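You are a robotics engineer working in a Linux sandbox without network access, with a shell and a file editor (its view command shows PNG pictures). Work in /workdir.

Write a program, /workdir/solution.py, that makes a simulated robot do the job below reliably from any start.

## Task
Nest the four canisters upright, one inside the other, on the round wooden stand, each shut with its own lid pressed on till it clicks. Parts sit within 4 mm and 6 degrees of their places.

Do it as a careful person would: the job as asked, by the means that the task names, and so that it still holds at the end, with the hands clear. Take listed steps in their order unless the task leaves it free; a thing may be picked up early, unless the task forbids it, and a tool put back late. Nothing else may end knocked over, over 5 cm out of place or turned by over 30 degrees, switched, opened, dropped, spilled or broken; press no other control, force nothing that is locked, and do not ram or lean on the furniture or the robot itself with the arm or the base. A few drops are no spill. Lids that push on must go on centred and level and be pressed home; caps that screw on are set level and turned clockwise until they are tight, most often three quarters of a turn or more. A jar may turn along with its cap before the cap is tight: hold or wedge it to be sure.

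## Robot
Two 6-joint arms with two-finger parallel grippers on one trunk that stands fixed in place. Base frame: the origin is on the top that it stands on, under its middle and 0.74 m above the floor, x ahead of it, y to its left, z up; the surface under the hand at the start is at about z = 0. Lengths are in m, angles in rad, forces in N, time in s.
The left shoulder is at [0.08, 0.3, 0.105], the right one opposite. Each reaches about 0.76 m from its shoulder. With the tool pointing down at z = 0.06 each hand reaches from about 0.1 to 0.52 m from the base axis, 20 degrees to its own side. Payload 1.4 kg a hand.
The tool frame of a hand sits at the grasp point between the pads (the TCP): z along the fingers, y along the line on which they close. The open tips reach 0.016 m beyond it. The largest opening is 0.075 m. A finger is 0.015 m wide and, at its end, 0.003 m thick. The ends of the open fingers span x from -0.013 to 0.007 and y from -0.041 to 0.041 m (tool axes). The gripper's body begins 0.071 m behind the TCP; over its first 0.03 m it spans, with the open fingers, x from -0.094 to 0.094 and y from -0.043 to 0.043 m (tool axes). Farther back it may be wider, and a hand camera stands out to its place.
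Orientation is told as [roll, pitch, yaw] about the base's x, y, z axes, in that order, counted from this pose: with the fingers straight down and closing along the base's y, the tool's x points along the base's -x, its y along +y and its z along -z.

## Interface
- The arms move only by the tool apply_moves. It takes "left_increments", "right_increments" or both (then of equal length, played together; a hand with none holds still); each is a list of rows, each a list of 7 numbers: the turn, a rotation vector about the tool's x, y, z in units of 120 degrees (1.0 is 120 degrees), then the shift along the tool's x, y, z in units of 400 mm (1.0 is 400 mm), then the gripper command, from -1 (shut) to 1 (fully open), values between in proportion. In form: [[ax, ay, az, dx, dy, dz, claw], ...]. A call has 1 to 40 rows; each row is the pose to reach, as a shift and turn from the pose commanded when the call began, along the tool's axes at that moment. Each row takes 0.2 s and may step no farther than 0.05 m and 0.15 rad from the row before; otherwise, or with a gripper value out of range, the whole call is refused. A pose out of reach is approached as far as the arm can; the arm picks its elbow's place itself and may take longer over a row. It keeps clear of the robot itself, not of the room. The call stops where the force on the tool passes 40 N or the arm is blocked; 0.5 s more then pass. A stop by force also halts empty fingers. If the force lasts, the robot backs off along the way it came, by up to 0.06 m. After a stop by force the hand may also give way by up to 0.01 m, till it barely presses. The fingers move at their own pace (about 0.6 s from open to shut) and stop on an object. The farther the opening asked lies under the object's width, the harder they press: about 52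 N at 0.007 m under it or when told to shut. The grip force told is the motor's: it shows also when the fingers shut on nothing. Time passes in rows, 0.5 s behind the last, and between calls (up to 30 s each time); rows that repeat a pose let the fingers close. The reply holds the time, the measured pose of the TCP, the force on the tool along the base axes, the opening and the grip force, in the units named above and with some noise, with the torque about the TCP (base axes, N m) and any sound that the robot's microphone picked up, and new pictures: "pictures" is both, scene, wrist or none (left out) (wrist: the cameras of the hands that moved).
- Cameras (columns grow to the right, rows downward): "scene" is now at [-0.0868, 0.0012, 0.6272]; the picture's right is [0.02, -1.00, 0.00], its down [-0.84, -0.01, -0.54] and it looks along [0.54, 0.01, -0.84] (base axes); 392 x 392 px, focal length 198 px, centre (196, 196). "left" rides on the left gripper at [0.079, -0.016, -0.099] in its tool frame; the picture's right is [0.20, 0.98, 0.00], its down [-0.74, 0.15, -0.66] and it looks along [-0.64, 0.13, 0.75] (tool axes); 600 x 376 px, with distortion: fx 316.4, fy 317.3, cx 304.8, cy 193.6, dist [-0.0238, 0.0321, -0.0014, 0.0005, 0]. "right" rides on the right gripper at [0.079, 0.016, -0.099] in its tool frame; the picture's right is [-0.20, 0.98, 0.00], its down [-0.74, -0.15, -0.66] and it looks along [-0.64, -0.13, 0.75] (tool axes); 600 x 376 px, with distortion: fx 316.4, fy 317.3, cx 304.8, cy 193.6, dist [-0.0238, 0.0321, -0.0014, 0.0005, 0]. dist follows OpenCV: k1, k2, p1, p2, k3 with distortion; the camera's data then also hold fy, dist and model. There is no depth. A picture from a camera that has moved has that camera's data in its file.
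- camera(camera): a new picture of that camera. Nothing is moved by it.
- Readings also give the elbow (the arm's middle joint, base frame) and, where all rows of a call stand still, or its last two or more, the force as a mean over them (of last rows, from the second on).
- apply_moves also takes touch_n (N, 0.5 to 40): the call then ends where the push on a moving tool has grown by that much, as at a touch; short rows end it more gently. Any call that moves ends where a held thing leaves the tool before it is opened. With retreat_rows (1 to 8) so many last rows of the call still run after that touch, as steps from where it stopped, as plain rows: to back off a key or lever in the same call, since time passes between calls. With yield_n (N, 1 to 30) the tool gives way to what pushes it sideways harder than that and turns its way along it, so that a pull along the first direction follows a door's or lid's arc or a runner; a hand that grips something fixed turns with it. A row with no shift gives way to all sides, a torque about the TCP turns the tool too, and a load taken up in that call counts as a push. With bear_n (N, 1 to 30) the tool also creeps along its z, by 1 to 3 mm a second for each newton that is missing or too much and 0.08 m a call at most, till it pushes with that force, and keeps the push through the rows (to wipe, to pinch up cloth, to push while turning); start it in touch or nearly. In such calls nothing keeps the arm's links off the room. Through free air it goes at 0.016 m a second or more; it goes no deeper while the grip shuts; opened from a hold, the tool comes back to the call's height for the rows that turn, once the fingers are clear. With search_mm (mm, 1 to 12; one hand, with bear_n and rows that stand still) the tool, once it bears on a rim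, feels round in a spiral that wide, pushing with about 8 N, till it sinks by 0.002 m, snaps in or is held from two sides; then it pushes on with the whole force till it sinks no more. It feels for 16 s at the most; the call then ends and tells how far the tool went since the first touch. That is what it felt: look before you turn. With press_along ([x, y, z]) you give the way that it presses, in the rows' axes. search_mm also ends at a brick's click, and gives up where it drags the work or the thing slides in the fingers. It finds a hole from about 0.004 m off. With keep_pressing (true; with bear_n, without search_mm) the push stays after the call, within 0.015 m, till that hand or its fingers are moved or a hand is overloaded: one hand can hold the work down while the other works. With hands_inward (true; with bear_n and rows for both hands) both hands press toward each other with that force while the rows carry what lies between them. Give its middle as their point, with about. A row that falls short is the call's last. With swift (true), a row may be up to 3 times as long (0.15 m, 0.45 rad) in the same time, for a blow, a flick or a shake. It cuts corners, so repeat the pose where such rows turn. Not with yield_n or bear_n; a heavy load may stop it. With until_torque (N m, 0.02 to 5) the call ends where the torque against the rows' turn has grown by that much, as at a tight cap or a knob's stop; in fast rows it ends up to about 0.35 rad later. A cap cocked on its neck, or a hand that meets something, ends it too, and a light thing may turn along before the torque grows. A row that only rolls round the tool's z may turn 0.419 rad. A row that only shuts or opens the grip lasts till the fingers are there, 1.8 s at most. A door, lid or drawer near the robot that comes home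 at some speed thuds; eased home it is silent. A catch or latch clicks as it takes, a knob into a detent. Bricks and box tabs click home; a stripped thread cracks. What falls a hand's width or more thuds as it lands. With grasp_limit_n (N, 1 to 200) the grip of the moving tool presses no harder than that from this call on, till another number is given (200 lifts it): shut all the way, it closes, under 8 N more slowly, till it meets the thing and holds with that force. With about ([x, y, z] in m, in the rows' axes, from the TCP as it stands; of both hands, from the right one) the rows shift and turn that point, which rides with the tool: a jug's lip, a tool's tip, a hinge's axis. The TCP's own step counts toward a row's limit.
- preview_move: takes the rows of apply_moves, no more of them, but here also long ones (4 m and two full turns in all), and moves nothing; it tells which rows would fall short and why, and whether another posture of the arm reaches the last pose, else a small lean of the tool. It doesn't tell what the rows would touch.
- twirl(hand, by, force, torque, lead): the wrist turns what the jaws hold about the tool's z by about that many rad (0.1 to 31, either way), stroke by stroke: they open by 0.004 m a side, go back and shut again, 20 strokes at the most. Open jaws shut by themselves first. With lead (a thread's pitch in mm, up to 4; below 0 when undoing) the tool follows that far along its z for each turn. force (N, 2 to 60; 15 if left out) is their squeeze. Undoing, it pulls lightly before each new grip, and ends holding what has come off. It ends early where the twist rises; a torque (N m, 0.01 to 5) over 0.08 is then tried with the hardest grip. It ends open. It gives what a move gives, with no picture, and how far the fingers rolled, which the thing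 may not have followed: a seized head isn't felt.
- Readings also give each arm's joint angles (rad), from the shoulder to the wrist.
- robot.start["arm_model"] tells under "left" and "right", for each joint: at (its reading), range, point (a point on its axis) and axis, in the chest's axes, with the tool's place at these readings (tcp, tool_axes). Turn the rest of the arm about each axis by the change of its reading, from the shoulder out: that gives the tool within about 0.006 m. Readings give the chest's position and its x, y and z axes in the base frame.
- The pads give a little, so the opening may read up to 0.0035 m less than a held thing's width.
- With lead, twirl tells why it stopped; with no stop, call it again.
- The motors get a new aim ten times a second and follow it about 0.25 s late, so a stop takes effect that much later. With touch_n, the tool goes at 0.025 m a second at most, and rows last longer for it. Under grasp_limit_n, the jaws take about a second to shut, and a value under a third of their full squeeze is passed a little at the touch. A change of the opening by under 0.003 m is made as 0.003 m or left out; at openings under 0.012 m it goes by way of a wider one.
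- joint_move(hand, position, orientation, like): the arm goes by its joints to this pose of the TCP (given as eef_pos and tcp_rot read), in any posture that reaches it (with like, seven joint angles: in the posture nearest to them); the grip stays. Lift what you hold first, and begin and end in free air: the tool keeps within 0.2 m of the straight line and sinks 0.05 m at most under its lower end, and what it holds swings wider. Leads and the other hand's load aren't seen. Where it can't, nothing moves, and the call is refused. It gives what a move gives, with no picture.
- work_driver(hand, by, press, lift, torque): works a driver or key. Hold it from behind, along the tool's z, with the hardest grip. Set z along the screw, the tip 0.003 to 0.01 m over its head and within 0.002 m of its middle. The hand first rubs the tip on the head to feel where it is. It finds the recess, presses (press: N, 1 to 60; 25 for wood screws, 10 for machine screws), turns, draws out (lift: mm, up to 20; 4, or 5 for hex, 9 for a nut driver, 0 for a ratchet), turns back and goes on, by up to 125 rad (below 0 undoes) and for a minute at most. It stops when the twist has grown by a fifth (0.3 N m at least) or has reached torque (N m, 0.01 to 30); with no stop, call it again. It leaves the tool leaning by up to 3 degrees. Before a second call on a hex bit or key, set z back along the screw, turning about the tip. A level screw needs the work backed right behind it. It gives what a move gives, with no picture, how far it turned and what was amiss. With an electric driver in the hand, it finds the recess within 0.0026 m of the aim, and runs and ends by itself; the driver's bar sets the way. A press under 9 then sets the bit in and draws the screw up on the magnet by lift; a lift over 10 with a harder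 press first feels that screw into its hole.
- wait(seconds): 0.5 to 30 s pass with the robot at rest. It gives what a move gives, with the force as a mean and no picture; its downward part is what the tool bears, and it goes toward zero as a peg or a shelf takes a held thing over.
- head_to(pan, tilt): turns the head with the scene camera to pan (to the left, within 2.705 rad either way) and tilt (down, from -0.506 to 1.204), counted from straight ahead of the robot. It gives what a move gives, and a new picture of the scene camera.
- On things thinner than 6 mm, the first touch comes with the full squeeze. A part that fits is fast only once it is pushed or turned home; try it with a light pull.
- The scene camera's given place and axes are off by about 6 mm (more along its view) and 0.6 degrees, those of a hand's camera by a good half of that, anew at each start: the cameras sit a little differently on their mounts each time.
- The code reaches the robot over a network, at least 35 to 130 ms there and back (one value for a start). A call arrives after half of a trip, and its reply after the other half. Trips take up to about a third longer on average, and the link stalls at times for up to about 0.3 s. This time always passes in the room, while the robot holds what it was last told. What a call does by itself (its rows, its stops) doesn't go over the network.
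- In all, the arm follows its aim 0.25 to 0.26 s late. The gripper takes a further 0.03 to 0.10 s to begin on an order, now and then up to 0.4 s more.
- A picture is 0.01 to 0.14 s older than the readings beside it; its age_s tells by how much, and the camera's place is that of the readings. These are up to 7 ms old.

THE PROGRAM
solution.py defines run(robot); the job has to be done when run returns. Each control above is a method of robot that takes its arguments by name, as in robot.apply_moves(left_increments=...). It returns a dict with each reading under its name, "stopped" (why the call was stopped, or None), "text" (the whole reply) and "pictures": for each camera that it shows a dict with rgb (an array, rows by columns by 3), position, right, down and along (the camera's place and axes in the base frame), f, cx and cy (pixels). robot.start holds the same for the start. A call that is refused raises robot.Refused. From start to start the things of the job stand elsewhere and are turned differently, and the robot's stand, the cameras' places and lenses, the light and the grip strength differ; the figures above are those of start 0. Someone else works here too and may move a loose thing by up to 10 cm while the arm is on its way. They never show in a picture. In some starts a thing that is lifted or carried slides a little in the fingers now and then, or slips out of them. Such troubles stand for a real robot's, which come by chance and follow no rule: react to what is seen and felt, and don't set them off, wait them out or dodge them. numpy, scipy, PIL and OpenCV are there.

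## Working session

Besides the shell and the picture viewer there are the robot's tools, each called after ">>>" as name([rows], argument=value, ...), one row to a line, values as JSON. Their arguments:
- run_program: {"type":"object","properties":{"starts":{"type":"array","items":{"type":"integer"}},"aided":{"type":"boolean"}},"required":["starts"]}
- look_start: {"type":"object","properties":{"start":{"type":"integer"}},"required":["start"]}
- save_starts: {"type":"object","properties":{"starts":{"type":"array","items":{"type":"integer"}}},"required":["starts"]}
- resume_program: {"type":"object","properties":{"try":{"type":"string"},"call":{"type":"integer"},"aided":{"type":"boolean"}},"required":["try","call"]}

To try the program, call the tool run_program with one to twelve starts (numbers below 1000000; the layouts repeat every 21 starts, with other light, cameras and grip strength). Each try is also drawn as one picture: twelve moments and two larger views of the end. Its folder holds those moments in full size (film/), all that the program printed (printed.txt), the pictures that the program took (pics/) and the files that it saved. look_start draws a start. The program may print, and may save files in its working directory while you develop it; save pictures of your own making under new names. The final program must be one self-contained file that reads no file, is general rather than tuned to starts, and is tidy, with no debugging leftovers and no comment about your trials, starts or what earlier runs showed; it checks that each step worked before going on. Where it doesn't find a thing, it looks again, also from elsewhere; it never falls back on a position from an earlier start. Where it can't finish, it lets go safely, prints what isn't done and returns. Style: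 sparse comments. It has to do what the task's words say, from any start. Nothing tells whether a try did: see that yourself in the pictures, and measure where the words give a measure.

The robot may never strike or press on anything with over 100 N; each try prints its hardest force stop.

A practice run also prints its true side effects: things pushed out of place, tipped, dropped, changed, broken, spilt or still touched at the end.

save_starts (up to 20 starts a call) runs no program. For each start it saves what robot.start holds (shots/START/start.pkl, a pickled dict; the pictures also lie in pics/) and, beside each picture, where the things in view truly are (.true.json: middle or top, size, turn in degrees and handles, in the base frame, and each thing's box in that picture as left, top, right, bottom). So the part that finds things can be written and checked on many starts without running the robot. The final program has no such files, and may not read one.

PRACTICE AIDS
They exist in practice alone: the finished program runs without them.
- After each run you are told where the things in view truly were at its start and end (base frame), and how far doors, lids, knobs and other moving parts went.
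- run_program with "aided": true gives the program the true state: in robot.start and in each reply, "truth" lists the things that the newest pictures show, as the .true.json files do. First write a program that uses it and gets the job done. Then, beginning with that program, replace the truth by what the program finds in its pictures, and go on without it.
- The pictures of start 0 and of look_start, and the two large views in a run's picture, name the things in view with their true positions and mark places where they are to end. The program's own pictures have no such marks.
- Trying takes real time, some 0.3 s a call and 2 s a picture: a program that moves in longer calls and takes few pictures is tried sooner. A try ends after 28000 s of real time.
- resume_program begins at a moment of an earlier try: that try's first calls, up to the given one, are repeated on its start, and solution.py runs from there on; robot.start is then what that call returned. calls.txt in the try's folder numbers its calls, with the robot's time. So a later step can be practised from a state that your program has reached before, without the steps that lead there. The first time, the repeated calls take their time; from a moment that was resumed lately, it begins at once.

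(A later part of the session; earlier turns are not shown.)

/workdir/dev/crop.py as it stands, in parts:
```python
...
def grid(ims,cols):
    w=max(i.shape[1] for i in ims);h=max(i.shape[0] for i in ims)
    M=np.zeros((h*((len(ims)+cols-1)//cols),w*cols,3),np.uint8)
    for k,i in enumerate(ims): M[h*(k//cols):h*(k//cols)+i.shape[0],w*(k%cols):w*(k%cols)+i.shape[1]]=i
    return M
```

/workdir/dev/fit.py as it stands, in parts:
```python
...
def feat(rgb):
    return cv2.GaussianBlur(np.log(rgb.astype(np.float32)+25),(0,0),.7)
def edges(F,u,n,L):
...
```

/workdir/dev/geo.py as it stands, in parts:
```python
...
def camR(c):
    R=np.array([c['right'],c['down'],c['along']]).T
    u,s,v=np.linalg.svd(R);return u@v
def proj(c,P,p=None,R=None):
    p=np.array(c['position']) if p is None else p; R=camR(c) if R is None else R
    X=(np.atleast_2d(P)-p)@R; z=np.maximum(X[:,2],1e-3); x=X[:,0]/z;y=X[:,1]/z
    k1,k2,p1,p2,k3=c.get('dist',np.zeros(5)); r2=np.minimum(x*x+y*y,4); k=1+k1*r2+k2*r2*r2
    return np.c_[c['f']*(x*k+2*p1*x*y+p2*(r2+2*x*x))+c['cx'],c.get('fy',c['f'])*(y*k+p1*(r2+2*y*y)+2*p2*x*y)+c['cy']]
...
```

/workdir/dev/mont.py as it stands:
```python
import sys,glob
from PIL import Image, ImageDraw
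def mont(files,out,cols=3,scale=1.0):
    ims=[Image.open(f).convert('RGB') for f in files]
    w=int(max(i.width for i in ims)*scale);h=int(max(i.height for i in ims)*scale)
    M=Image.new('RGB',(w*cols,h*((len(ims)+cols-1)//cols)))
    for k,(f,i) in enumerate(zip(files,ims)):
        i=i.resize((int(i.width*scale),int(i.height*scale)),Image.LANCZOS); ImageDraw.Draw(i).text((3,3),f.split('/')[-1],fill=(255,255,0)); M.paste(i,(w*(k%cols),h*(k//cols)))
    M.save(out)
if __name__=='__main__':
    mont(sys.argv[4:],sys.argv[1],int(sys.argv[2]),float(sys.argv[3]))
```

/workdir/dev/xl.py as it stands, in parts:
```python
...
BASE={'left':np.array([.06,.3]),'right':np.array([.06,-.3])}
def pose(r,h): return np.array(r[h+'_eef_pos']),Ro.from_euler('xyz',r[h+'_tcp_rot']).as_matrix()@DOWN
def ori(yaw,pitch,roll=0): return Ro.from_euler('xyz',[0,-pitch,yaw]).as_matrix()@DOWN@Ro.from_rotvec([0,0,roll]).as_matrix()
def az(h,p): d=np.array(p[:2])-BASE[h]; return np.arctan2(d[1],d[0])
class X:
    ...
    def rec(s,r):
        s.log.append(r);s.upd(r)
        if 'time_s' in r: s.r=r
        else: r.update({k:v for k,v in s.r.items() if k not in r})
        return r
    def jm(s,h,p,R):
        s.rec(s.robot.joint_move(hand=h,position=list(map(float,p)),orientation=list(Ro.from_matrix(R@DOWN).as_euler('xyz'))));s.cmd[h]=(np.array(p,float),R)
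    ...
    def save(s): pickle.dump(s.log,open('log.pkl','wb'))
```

View /workdir/dev/m0.png

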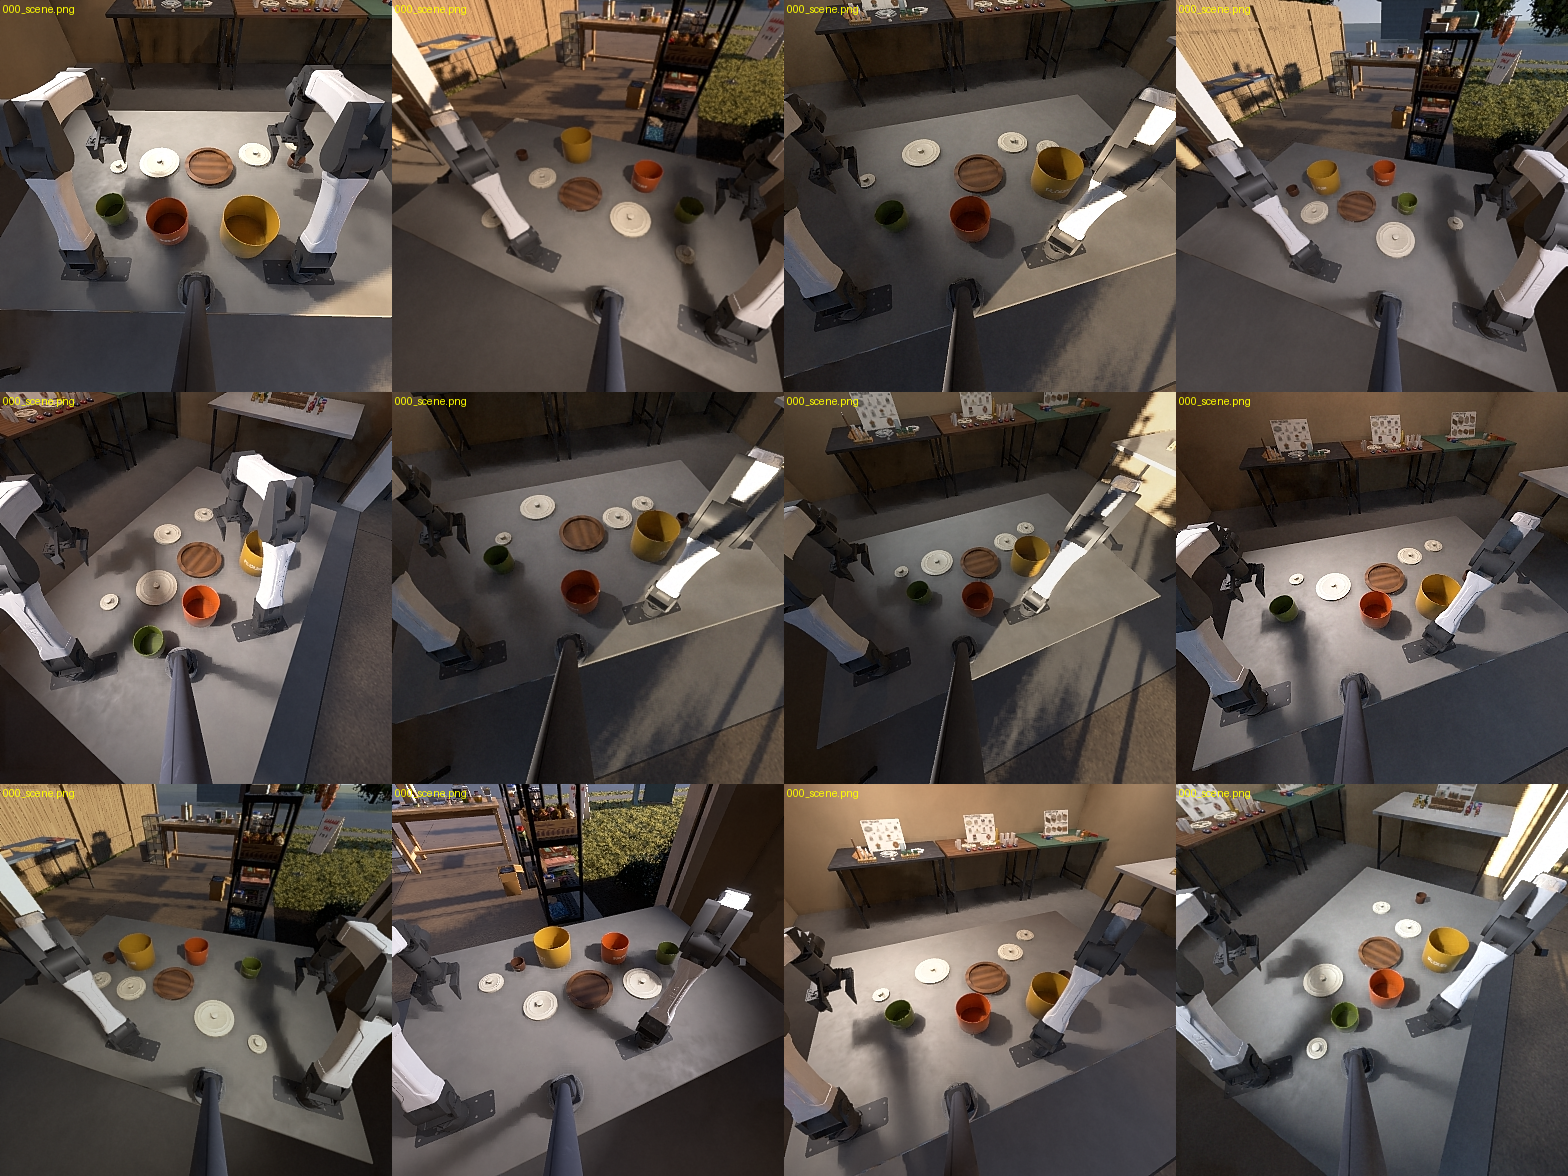

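```bash
cd /workdir; python3 dev/mont.py dev/m0.png 3 0.9 $(for i in 0 1 2 5 6 8 9 10 11 12 13 14; do echo shots/$i/pics/000_left.png; done); ls runs/005_start0/pics runs/006_start0/pics | head -80
```

```text
runs/005_start0/pics:
000_left.json
000_left.png
000_right.json
000_right.png
000_scene.json
000_scene.png
003_right.json
003_right.png
006_right.json
006_right.png
007_right.json
007_right.png
008_right.json
008_right.png
009_right.json
009_right.png
011_right.json
011_right.png
012_right.json
012_right.png
013_right.json
013_right.png
017_left.json
017_left.png
019_right.json
019_right.png
020_right.json
020_right.png
021_right.json
021_right.png
022_left.json
022_left.png
023_right.json
023_right.png
024_left.json
024_left.png
025_right.json
025_right.png
027_right.json
027_right.png
028_right.json
028_right.png
029_left.json
029_left.png
030_right.json
030_right.png
031_right.json
031_right.png
032_right.json
032_right.png
034_left.json
034_left.png
035_right.json
035_right.png
036_right.json
036_right.png
037_right.json
037_right.png
038_left.json
038_left.png
039_right.json
039_right.png
040_right.json
040_right.png
042_left.json
042_left.png

runs/006_start0/pics:
043_left.json
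043_left.png
044_right.json
044_right.png
045_right.json
045_right.png
046_right.json
046_right.png
047_left.json
047_left.png
054_right.json
```

View /workdir/dev/m0.png

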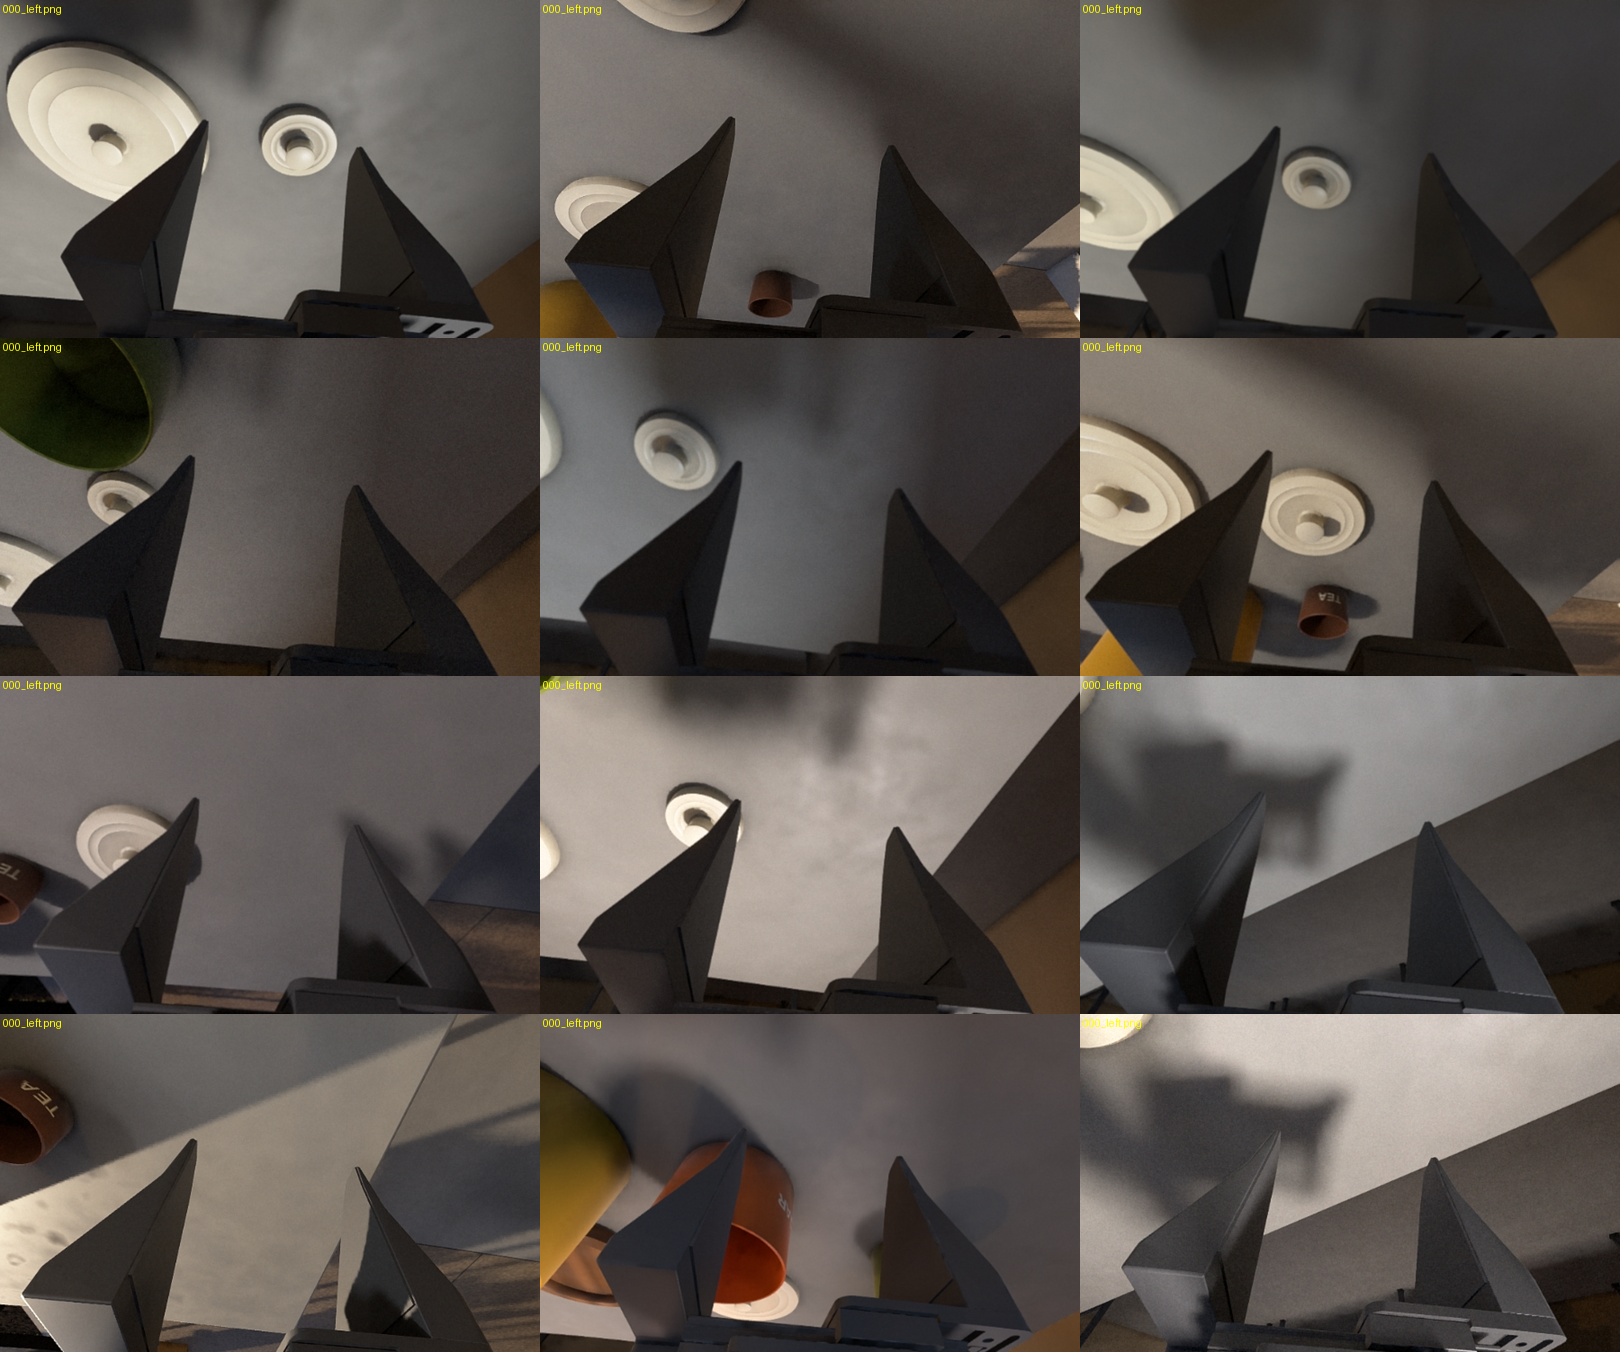

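```bash
cd /workdir; ls runs/006_start0/pics/*.png | tr '\n' ' '; python3 dev/mont.py dev/m0.png 3 0.9 $(ls runs/006_start0/pics/*_left.png | head -12)
```

```text
runs/006_start0/pics/043_left.png runs/006_start0/pics/044_right.png runs/006_start0/pics/045_right.png runs/006_start0/pics/046_right.png runs/006_start0/pics/047_left.png runs/006_start0/pics/054_right.png runs/006_start0/pics/055_right.png runs/006_start0/pics/056_right.png runs/006_start0/pics/057_right.png runs/006_start0/pics/059_right.png runs/006_start0/pics/060_right.png runs/006_start0/pics/061_right.png runs/006_start0/pics/062_right.png runs/006_start0/pics/064_right.png runs/006_start0/pics/065_right.png runs/006_start0/pics/066_right.png runs/006_start0/pics/067_right.png runs/006_start0/pics/068_right.png runs/006_start0/pics/069_right.png runs/006_start0/pics/071_right.png runs/006_start0/pics/082_left.png runs/006_start0/pics/085_left.png runs/006_start0/pics/087_left.png runs/006_start0/pics/090_left.png 
```

View /workdir/dev/m0.png

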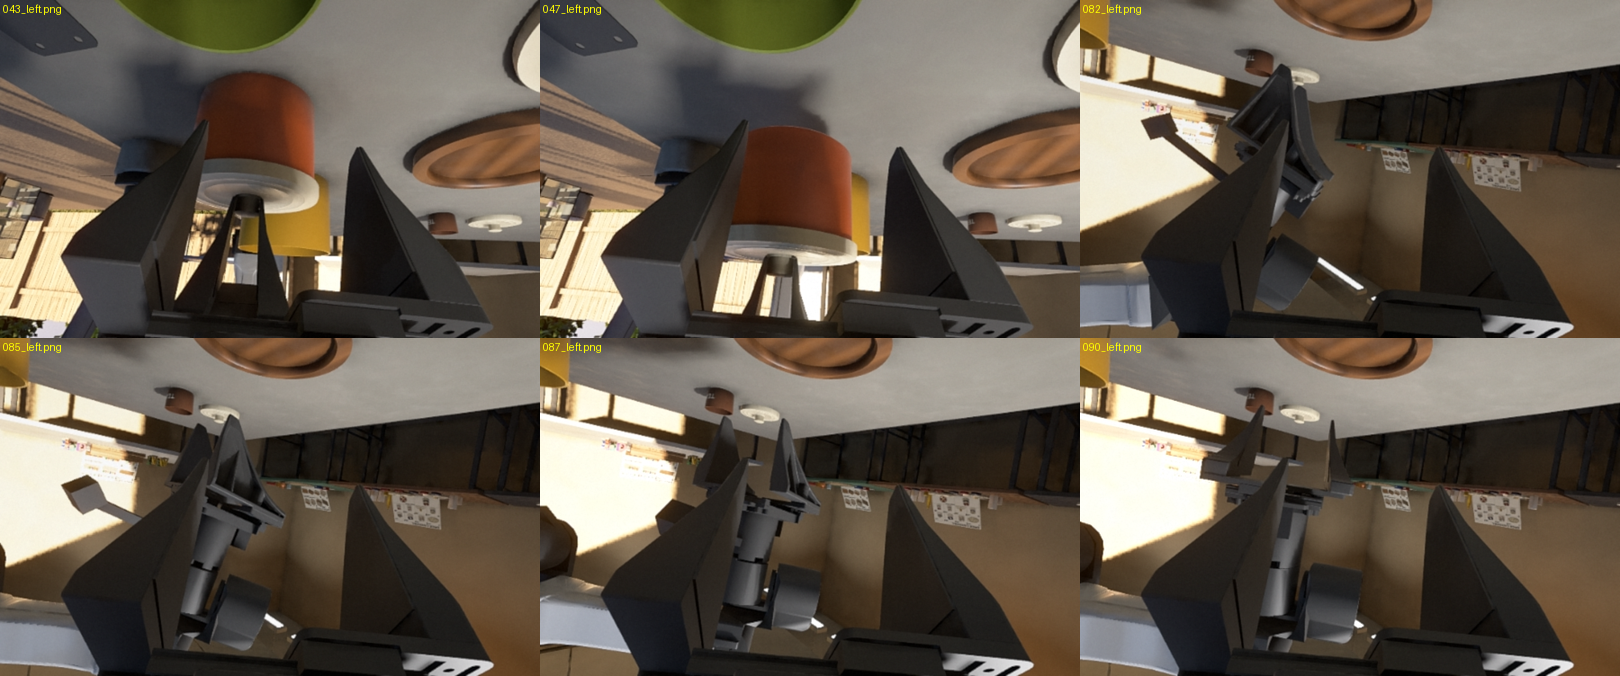

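```bash
cd /workdir; cat > solution.py <<'E'
import sys; sys.path.insert(0,'/workdir/dev')
from xl import *
def run(robot):
    x=X(robot)
    try: body(x,robot)
    finally: x.save()
def body(x,robot):
    for k in ('left','right'):
        p,R=pose(x.r,k); a=az(k,p); x.jm(k,[*(BASE[k]+.25*np.array([np.cos(a),np.sin(a)])),.17],ori(a,.0))
    for g in (1,.6,.2,-.2,-.6,-.95):
        rows=[[0,0,0,0,0,0,g]]*4
        r=x.rec(robot.apply_moves(left_increments=rows,right_increments=rows,pictures='wrist'))
        print(r['left_gripper_width'],r['right_gripper_width'])
    print(r['text'])
    print({k:v for k,v in r['pictures']['left'].items() if k!='rgb'})
E
```

```text
(no output)
```

>>> run_program(starts=[0,10,14], aided=true)

```text
start 0: the program ran to its end; ended at 11 s after 8 calls; force stops 0; side effects: none; picture: runs/008_start0/film.png
truly, at the start (base frame, m): wooden stand middle [0.465, -0.042, 0.011], turned 91.0 degrees; flour canister middle [0.174, -0.15, 0.062], turned -10.0 degrees; sugar canister middle [0.195, 0.091, 0.048], turned -82.0 degrees; coffee canister middle [0.243, 0.283, 0.035], turned 107.0 degrees; tea canister middle [0.487, -0.395, 0.021], turned -108.0 degrees; large canister lid middle [0.485, 0.16, 0.014], turned 0.0 degrees; medium canister lid middle [0.537, -0.239, 0.014], turned -77.0 degrees; small canister lid middle [0.607, -0.439, 0.014], turned 12.0 degrees; tiny canister lid middle [0.458, 0.323, 0.014], turned 73.0 degrees
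truly, at the end (base frame, m): wooden stand middle [0.465, -0.042, 0.011], turned 91.0 degrees; flour canister middle [0.174, -0.15, 0.062], turned -10.0 degrees; sugar canister middle [0.195, 0.091, 0.048], turned -82.0 degrees; coffee canister middle [0.243, 0.283, 0.035], turned 107.0 degrees; tea canister middle [0.487, -0.395, 0.021], turned -108.0 degrees; large canister lid middle [0.485, 0.16, 0.014], turned 0.0 degrees; medium canister lid middle [0.537, -0.239, 0.014], turned -77.0 degrees; small canister lid middle [0.607, -0.439, 0.014], turned 12.0 degrees; tiny canister lid middle [0.458, 0.323, 0.014], turned 73.0 degrees
0.0749 0.0749
0.0598 0.0598
0.0451 0.0451
0.0301 0.0301
0.015 0.015
0.0021 0.0021
time_s: 11.4
left_eef_pos: [0.3105, 0.2969, 0.1707]
left_tcp_rot: [-0.002, -0.007, -0.013]
left_contact_force: [-0.3, 0.1, -0.3]
left_mean force: [-0.51, 0.27, 0.2]
left_torque: [-0.04, -0.03, 0.01]
left_gripper_width: 0.0021
left_grip_force: 0.0
left_joint angles: [0.01, 0.093, 0.0, 1.546, 1.496, 1.569, -0.002]
left_elbow: [0.104, 0.3002, 0.3681]
right_eef_pos: [0.3101, -0.2963, 0.1706]
right_tcp_rot: [0.004, 0.004, 0.01]
right_contact_force: [-0.1, 0.1, 0.3]
right_mean force: [-0.09, 0.12, -0.21]
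right_torque: [0.01, -0.01, -0.03]
right_gripper_width: 0.0021
right_grip_force: 0.0
right_joint angles: [0.012, 0.101, 0.0, 1.539, 1.504, 1.567, 0.002]
right_elbow: [0.106, -0.2989, 0.3682]
left joints allow a turn about the tool's z of: [2.094, -2.094]
right joints allow a turn about the tool's z of: [2.094, -2.094]
chest position: [-0.0001, 0.0001, 0.1048]
chest axes: [[1.0, 0.0, 0.0], [0.0, 1.0, 0.0], [0.0, 0.0, 1.0]]
head pan, tilt: [0.016, 0.995]
{'position': array([0.2304, 0.2816, 0.2691]), 'right': array([-0.1901,  0.9817, -0.0046]), 'down': array([0.7362, 0.1456, 0.6609]), 'along': array([ 0.6496,  0.1222, -0.7505]), 'f': 316.4, 'cx': 304.8, 'cy': 193.6, 'fy': 317.3, 'dist': array([-0.0238,  0.0321, -0.0014,  0.0005,  0.    ]), 'model': 'radial', 'age_s': 0.04}

start 10: the program ran to its end; ended at 11 s after 8 calls; force stops 0; side effects: none; picture: runs/008_start10/film.png
truly, at the start (base frame, m): wooden stand middle [0.425, -0.25, 0.011], turned 90.0 degrees; flour canister middle [0.203, -0.42, 0.062], turned -9.0 degrees; sugar canister middle [0.242, -0.125, 0.048], turned 91.0 degrees; coffee canister middle [0.341, 0.131, 0.035], turned -128.0 degrees; tea canister middle [0.29, -0.576, 0.021], turned -149.0 degrees; large canister lid middle [0.559, -0.025, 0.014], turned 22.0 degrees; medium canister lid middle [0.551, -0.439, 0.014], turned -4.0 degrees; small canister lid middle [0.656, -0.59, 0.014], turned 8.0 degrees; tiny canister lid middle [0.49, 0.209, 0.014], turned -16.0 degrees
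truly, at the end (base frame, m): wooden stand middle [0.425, -0.25, 0.011], turned 90.0 degrees; flour canister middle [0.203, -0.42, 0.062], turned -9.0 degrees; sugar canister middle [0.242, -0.125, 0.048], turned 91.0 degrees; coffee canister middle [0.341, 0.131, 0.035], turned -128.0 degrees; tea canister middle [0.29, -0.576, 0.021], turned -149.0 degrees; large canister lid middle [0.559, -0.025, 0.014], turned 22.0 degrees; medium canister lid middle [0.551, -0.439, 0.014], turned -4.0 degrees; small canister lid middle [0.656, -0.59, 0.014], turned 8.0 degrees; tiny canister lid middle [0.49, 0.209, 0.014], turned -16.0 degrees
0.075 0.075
0.06 0.06
0.045 0.045
0.03 0.03
0.015 0.015
0.002 0.002
time_s: 11.4
left_eef_pos: [0.3107, 0.297, 0.1707]
left_tcp_rot: [-0.002, -0.005, -0.011]
left_contact_force: [0.5, 0.2, 0.0]
left_mean force: [0.04, 0.02, 0.38]
left_torque: [-0.04, 0.03, -0.02]
left_gripper_width: 0.002
left_grip_force: 0.0
left_joint angles: [0.01, 0.094, 0.0, 1.543, 1.497, 1.569, 0.0]
left_elbow: [0.1048, 0.3002, 0.368]
right_eef_pos: [0.1516, -0.5342, 0.1689]
right_tcp_rot: [-0.003, 0.004, -1.195]
right_contact_force: [-0.4, 0.2, -0.1]
right_mean force: [0.43, -0.78, 0.21]
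right_torque: [-0.01, 0.02, 0.02]
right_gripper_width: 0.002
right_grip_force: 0.0
right_joint angles: [-1.196, 0.105, 0.0, 1.541, 1.499, 1.574, 0.0]
right_elbow: [0.077, -0.3441, 0.3679]
left joints allow a turn about the tool's z of: [2.094, -2.094]
right joints allow a turn about the tool's z of: [2.094, -2.094]
chest position: [-0.0, -0.0001, 0.1052]
chest axes: [[1.0, 0.0, 0.0], [0.0, 1.0, 0.0], [0.0, 0.0, 1.0]]
head pan, tilt: [-0.361, 0.857]
{'position': array([0.231 , 0.2819, 0.2689]), 'right': array([-0.1926,  0.9813, -0.0035]), 'down': array([0.7375, 0.1472, 0.6591]), 'along': array([ 0.6473,  0.1243, -0.752 ]), 'f': 316.4, 'cx': 304.8, 'cy': 193.6, 'fy': 317.3, 'dist': array([-0.0238,  0.0321, -0.0014,  0.0005,  0.    ]), 'model': 'radial', 'age_s': 0.025}

start 14: the program ran to its end; ended at 11 s after 8 calls; force stops 0; side effects: none; picture: runs/008_start14/film.png
truly, at the start (base frame, m): wooden stand middle [0.407, -0.159, 0.011], turned 135.0 degrees; flour canister middle [0.418, -0.505, 0.062], turned -138.0 degrees; sugar canister middle [0.243, -0.307, 0.048], turned -24.0 degrees; coffee canister middle [0.168, -0.107, 0.035], turned -57.0 degrees; tea canister middle [0.591, -0.56, 0.021], turned 138.0 degrees; large canister lid middle [0.341, 0.085, 0.014], turned 51.0 degrees; medium canister lid middle [0.612, -0.241, 0.014], turned 58.0 degrees; small canister lid middle [0.825, -0.394, 0.014], turned -131.0 degrees; tiny canister lid middle [0.195, 0.181, 0.014], turned 39.0 degrees
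truly, at the end (base frame, m): wooden stand middle [0.407, -0.159, 0.011], turned 135.0 degrees; flour canister middle [0.418, -0.505, 0.062], turned -138.0 degrees; sugar canister middle [0.289, -0.285, 0.048], turned -24.0 degrees; coffee canister middle [0.168, -0.107, 0.035], turned -57.0 degrees; tea canister middle [0.591, -0.56, 0.021], turned 138.0 degrees; large canister lid middle [0.341, 0.085, 0.014], turned 51.0 degrees; medium canister lid middle [0.612, -0.241, 0.014], turned 58.0 degrees; small canister lid middle [0.825, -0.394, 0.014], turned -131.0 degrees; tiny canister lid middle [0.195, 0.181, 0.014], turned 39.0 degrees
0.0749 0.0749
0.0601 0.0601
0.045 0.045
0.0299 0.0299
0.0151 0.0151
0.0022 0.0022
time_s: 11.3
left_eef_pos: [0.3119, 0.2967, 0.1708]
left_tcp_rot: [-0.003, -0.009, -0.009]
left_contact_force: [0.5, 0.1, 0.0]
left_mean force: [0.86, 0.06, 0.98]
left_torque: [-0.03, -0.03, 0.0]
left_gripper_width: 0.0022
left_grip_force: 0.1
left_joint angles: [0.01, 0.096, 0.0, 1.541, 1.496, 1.567, 0.002]
left_elbow: [0.105, 0.2998, 0.368]
right_eef_pos: [0.3099, -0.297, 0.1697]
right_tcp_rot: [0.003, 0.003, 0.009]
right_contact_force: [-0.7, -0.3, -0.4]
right_mean force: [-0.92, 0.06, -0.98]
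right_torque: [-0.01, -0.06, -0.01]
right_gripper_width: 0.0022
right_grip_force: 0.0
right_joint angles: [0.01, 0.099, 0.0, 1.545, 1.501, 1.567, 0.002]
right_elbow: [0.1061, -0.2999, 0.368]
left joints allow a turn about the tool's z of: [2.094, -2.094]
right joints allow a turn about the tool's z of: [2.094, -2.094]
chest position: [0.0001, 0.0001, 0.1049]
chest axes: [[1.0, 0.0, 0.0], [0.0, 1.0, 0.0], [0.0, 0.0, 1.0]]
head pan, tilt: [-0.255, 0.895]
{'position': array([0.2317, 0.2815, 0.2692]), 'right': array([-0.1931,  0.9811, -0.0071]), 'down': array([0.7336, 0.1491, 0.663 ]), 'along': array([ 0.6516,  0.1229, -0.7485]), 'f': 316.4, 'cx': 304.8, 'cy': 193.6, 'fy': 317.3, 'dist': array([-0.0238,  0.0321, -0.0014,  0.0005,  0.    ]), 'model': 'radial', 'age_s': 0.03}
```

```bash
cd /workdir; cat dev/crop.py; python3 - <<'E'
import pickle,cv2,numpy as np
L=pickle.load(open('runs/008_start10/log.pkl','rb'))
ims=[]
for i in (3,5,7,8):
    ims.append(np.hstack([(255*(L[i]['pictures'][h]['rgb'][:,:,::-1]/255.)**.6).astype(np.uint8) for h in ('left','right')]))
cv2.imwrite('dev/m0.png',np.vstack(ims))
E
```

```text
import sys,cv2,numpy as np
def crop(f,x0,y0,x1,y1,s,gamma=1,flip=False):
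    im=cv2.imread(f)[y0:y1,x0:x1]
    im=(255*(im/255.)**gamma).astype(np.uint8)
    im=cv2.resize(im,None,fx=s,fy=s,interpolation=cv2.INTER_CUBIC)
    return im[::-1,::-1].copy() if flip else im
def grid(ims,cols):
    w=max(i.shape[1] for i in ims);h=max(i.shape[0] for i in ims)
    M=np.zeros((h*((len(ims)+cols-1)//cols),w*cols,3),np.uint8)
    for k,i in enumerate(ims): M[h*(k//cols):h*(k//cols)+i.shape[0],w*(k%cols):w*(k%cols)+i.shape[1]]=i
    return M
```

View /workdir/dev/m0.png

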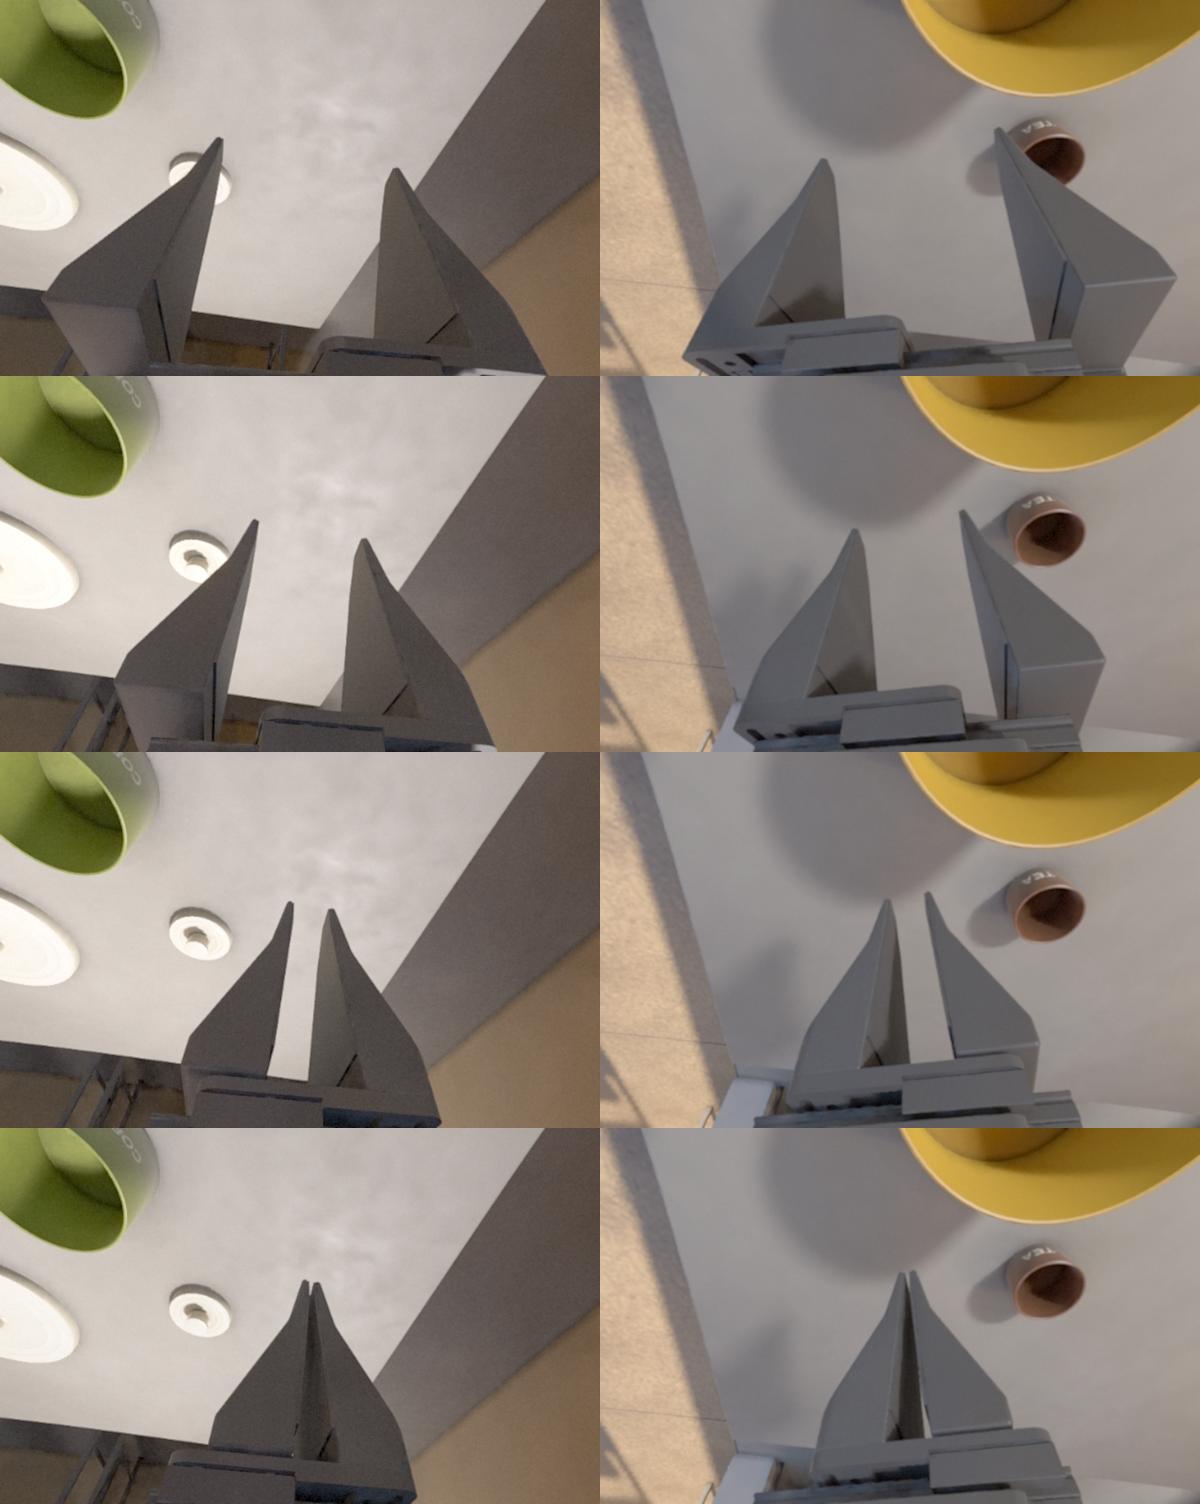

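```bash
cd /workdir/dev; cat > f1.py <<'E'
from geo import *
import glob
# nominal mount from readings
acc={'left':[],'right':[]}
for f in sorted(glob.glob('../shots/*/start.pkl')):
    r=pickle.load(open(f,'rb'))
    for h in acc:
        p,R=pose(r,h);c=r['pictures'][h]
        acc[h].append(np.r_[R.T@(c['position']-p),Ro.from_matrix(R.T@camR(c)).as_rotvec()])
for h in acc: a=np.array(acc[h]);print(h,a.mean(0).round(5),a.std(0)*1e3)
m=np.mean(acc['left'],0);p=m[:3];R=Ro.from_rotvec(m[3:]).as_matrix();print(R.T)
c=dict(r['pictures']['left'])
from scipy.optimize import least_squares
def tri(s,obs):
    f=lambda x:np.concatenate([proj(c,x+[0,s*w/2e3,0],p,R)[0]-u for w,u in obs])
    o=least_squares(f,[0,0,0.]);return (o.x*1e3).round(1),o.fun.round(1)
print('A tip',tri(-1,[(75,(219,138)),(45,(255,144)),(15,(290,150))]))
print('A knee',tri(-1,[(75,(187,175)),(45,(233,179)),(15,(272,186))]))
print('A sh',tri(-1,[(75,(62,270)),(45,(126,279)),(15,(190,286))]))
print('A base',tri(-1,[(75,(42,297)),(45,(115,305)),(15,(183,310))]))
print('A inbase',tri(-1,[(75,(137,309)),(45,(204,314)),(15,(268,318))]))
print('B tip',tri(1,[(75,(396,168)),(45,(364,163)),(15,(332,157))]))
print('B far knee',tri(1,[(75,(385,186)),(45,(355,181)),(15,(325,175))]))
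print('B sh',tri(1,[(75,(510,303)),(45,(464,297)),(15,(416,291))]))
print('rail',tri(1,[(75,(325,340)),(45,(266,331)),(15,(202,324))]))
E
python3 f1.py
```

```text
left [ 0.079  -0.0163 -0.0989 -0.5998 -0.4883  1.304 ] [0.2063 0.155  0.2465 1.1747 0.9017 0.9082]
right [ 0.0789  0.0164 -0.0983 -0.5148 -0.6329  1.6899] [0.78   0.7427 0.2693 1.1859 0.996  1.0643]
[[ 0.2026  0.9793 -0.0001]
 [-0.7384  0.1527 -0.6569]
 [-0.6432  0.1331  0.754 ]]
A tip (array([ 4.2,  0.1, 15.5]), array([ 0. , -0.2, -0. ,  0.1, -0. ,  0.1]))
A knee (array([  4.6,  -5.3, -10.7]), array([ 1.1, -1.7, -1.9,  1.1,  0.8,  0.7]))
A sh (array([  4.4, -23.4, -53.9]), array([-0.7,  1.2,  1.3, -0.6, -0.6, -0.6]))
A base (array([  5.5, -22.8, -61.4]), array([-0. ,  0.2,  0.1, -1. , -0.1,  0.9]))
A inbase (array([  5.9,  -2.9, -61.7]), array([ 0.1, -2. ,  0.1, -0.2, -0.3,  2.3]))
B tip (array([ 3.6,  3.9, 16.7]), array([-0.2,  0.2,  0.3, -0.3, -0.1,  0.1]))
B far knee (array([-8.7,  3.9, 18.9]), array([-0.1, -0.4,  0.3, -0.3, -0.2,  0.7]))
B sh (array([  7.1,  23.4, -49.5]), array([ 0.1, -0.4, -0.1,  0. , -0. ,  0.4]))
rail (array([  3.4, -33. , -63.4]), array([ 0.5, -2.5, -0.6,  0.8,  0.1,  1.6]))
```

```bash
cd /workdir/dev; cat > f2.py <<'E'
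from geo import *
from fit import feat,edges
import glob
from scipy.optimize import least_squares
P0=np.array([.079,-.0163,-.0986]);R0=Ro.from_rotvec([-0.5998,-0.4883,1.304]).as_matrix()
# work in the left hand's frame; right pictures are handled by mirroring the model
def mount(h,m):
    p=P0+m[:3];R=Ro.from_rotvec(m[3:6]).as_matrix()@R0
    if h=='right': p=p*[1,-1,1];R=np.diag([1,-1,1.])@R@np.diag([-1,1,1.])
    return p,R
# shape: near x at tip, near x at base, t tip, z knee, t knee, z sh, t sh, far x tip, far x base(z=-60), ztip
S0=np.array([4,6,2,-8,5,-52,23.4,-9,-45,16.])
def segs(S,w):
    xt,xb,tt,zk,tk,zs,ts,ft,fb,zt=S;xn=lambda z:xt+(xb-xt)*(zt-z)/76
    out=[]
    for s in(-1,1):
        V=lambda x,t,z:np.array([x,s*(w*500+t),z])*1e-3
        out+=[(V(xt,tt,zt),V(xn(zk),tk,zk),6),(V(xn(zk),tk,zk),V(xn(zs),ts,zs),12)]
        if s>0 or w>.044: out+=[(V(ft,0,zt),V(fb,0,-60),14)]
        elif w<.02: out+=[(V(xt,0,zt),V(xn(-50),0,-50),14)]
        out+=[(V(xt,0,zt),V(xt,tt,zt),1)]
        if s>0 and w>.044: out+=[(V(xt,0,zt),V(ft,0,zt),2)]
    P=[];T=[]
    for a,b,n in out:
        t=((np.arange(n)+.5)/n*.9+.05)[:,None];P.append(a+t*(b-a));T.append(np.tile(b-a,(n,1)))
    return np.vstack(P),np.vstack(T)
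def pts(v,S,m):
    P,T=segs(S,v['w']);p,R=mount(v['h'],m)
    if v['h']=='right': P=P*[1,-1,1];T=T*[1,-1,1]
    u=proj(v['c'],P,p,R);t=proj(v['c'],P+.01*T,p,R)-u;t/=np.linalg.norm(t,axis=1)[:,None]
    return u,np.c_[t[:,1],-t[:,0]]
SD=np.r_[[.004]*3,[.006]*3]
def coarse(vs,S):
    best=(-1,None)
    for v in vs:
        F=cv2.GaussianBlur(v['F'],(0,0),1.5).mean(2);v['gx']=cv2.Sobel(F,-1,1,0)/8;v['gy']=cv2.Sobel(F,-1,0,1)/8
    g=np.arange(-12,12.1,1.5)*1e-3;M=np.array(np.meshgrid(g,g,g)).reshape(3,-1).T;sc=0
    for v in vs:
        u,n=pts(v,S,np.zeros(6));J=np.array([(pts(v,S,np.r_[np.eye(3)[k]*.002,0,0,0])[0]-u)/.002 for k in range(3)])
        U=np.round(u+np.einsum('mk,kij->mij',M,J)).astype(int);X=U[...,0].clip(0,599);Y=U[...,1].clip(0,375)
        e=abs(v['gx'][Y,X]*n[:,0]+v['gy'][Y,X]*n[:,1]);sc=sc+(e/(e+.02)).mean(1)
    return np.r_[M[np.argmax(sc)],0,0,0]
def corr(v,S,m,sg):
    u,n=pts(v,S,m);pos,st=edges(v['F'],u,n,max(3,2.5*sg));sc=st/(st+.08)*np.exp(-.5*(pos/sg)**2);j=sc.argmax(1);a=np.arange(len(j))
    v['t']=u+n*pos[a,j][:,None];v['n']=n;v['sw']=np.sqrt(sc[a,j])*(u[:,1]<330);v['sc']=sc[a,j].mean()
def res(v,S,m): return ((pts(v,S,m)[0]-v['t'])*v['n']).sum(1)*v['sw']/.5
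G=[]
for f in sorted(glob.glob('../runs/008_*/log.pkl')):
    L=pickle.load(open(f,'rb'))
    for h in('left','right'): G.append([dict(h=h,c=r['pictures'][h],w=r[h+'_gripper_width']) for r in L[3:8]])
for s in list(range(1,26)):
    if s in(10,14): continue
    r=pickle.load(open(f'../shots/{s}/start.pkl','rb'))
    for h in('left','right'): G.append([dict(h=h,c=r['pictures'][h],w=r[h+'_gripper_width'])])
for vs in G:
    for v in vs: v['F']=feat(v['c']['rgb'])
S=S0.copy()
for outer in range(2):
  M=[coarse(vs,S) for vs in G]
  for sg in(4,3,2,2,1.5,1,1,1):
    Hs=np.diag(1/np.array([3,3,2,10,3,10,3,3,10,1.])**2);b=Hs@(S0-S);keep=[]
    for vs,m in zip(G,M):
        for v in vs: corr(v,S,m,sg)
        f=lambda S,m:np.r_[np.concatenate([res(v,S,m) for v in vs]),m/SD]
        r=f(S,m);Js=np.array([(f(S+np.eye(10)[k]*.01,m)-r)/.01 for k in range(10)]).T;Jm=np.array([(f(S,m+np.eye(6)[k]*1e-5)-r)/1e-5 for k in range(6)]).T
        iH=np.linalg.inv(Jm.T@Jm);K=Jm.T@Js;Hs+=Js.T@Js-K.T@iH@K;b+=-Js.T@r+K.T@iH@Jm.T@r;keep.append((iH,K,Jm.T@r))
    d=np.linalg.solve(Hs,b);S=S+d
    M=[m-iH@(g+K@d) for m,(iH,K,g) in zip(M,keep)]
  print(S.round(2),np.mean([v['sc'] for vs in G for v in vs]))
M=np.array(M);print(M.mean(0)*1e3,M.std(0)*1e3);print((M[:6]*1e3).round(1));print(np.round([vs[0]['sc'] for vs in G],2))
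ims=[]
for k in (2,3,6,9,14,15,20,27,30):
    v=G[k][0];im=(255*(v['c']['rgb'][:,:,::-1]/255.)**.6).astype(np.uint8).copy()
    for u in pts(v,S,M[k])[0]: cv2.circle(im,(int(u[0]),int(u[1])),1,(255,255,0),-1)
    ims.append(im[100:])
from crop import grid
cv2.imwrite('m0.png',grid(ims,3))
E
time python3 f2.py
```

```text
[  6.04   6.36   2.52 -11.54   7.25 -51.89  24.    -7.29 -60.82  15.31] 0.6005941
[  6.05   6.33   2.51 -11.53   7.26 -51.84  24.    -7.27 -60.9   15.31] 0.601764
[-0.0947 -0.5788  0.187  -3.0235 -0.2495 -2.7842] [2.3123 2.2671 3.4677 3.9179 3.8605 3.4197]
[[ 1.7 -4.  -3.5  1.3 -3.6  5.2]
 [ 3.4 -2.3 -1.5 -4.9  2.3  5.3]
 [ 0.7 -1.1 -0.1  2.4  4.5  6.4]
 [-0.6  1.9 -3.8 -3.2  1.7 -0.6]
 [ 0.2 -0.1 -3.3  0.9 -4.   7.7]
 [-0.6  1.6  1.3  1.8 -1.4  1.9]]
[0.65 0.65 0.6  0.52 0.62 0.65 0.68 0.56 0.56 0.62 0.67 0.55 0.51 0.54 0.64 0.47 0.57 0.48 0.66 0.64 0.66 0.55 0.51 0.58 0.52 0.56 0.62 0.62 0.57 0.58 0.59 0.64 0.68 0.54 0.56 0.58 0.53 0.58 0.59
 0.61 0.58 0.54 0.71 0.62 0.67 0.56 0.7  0.61 0.66 0.65 0.38 0.63]
real	0m9.354s
user	0m8.549s
sys	0m0.953s
```

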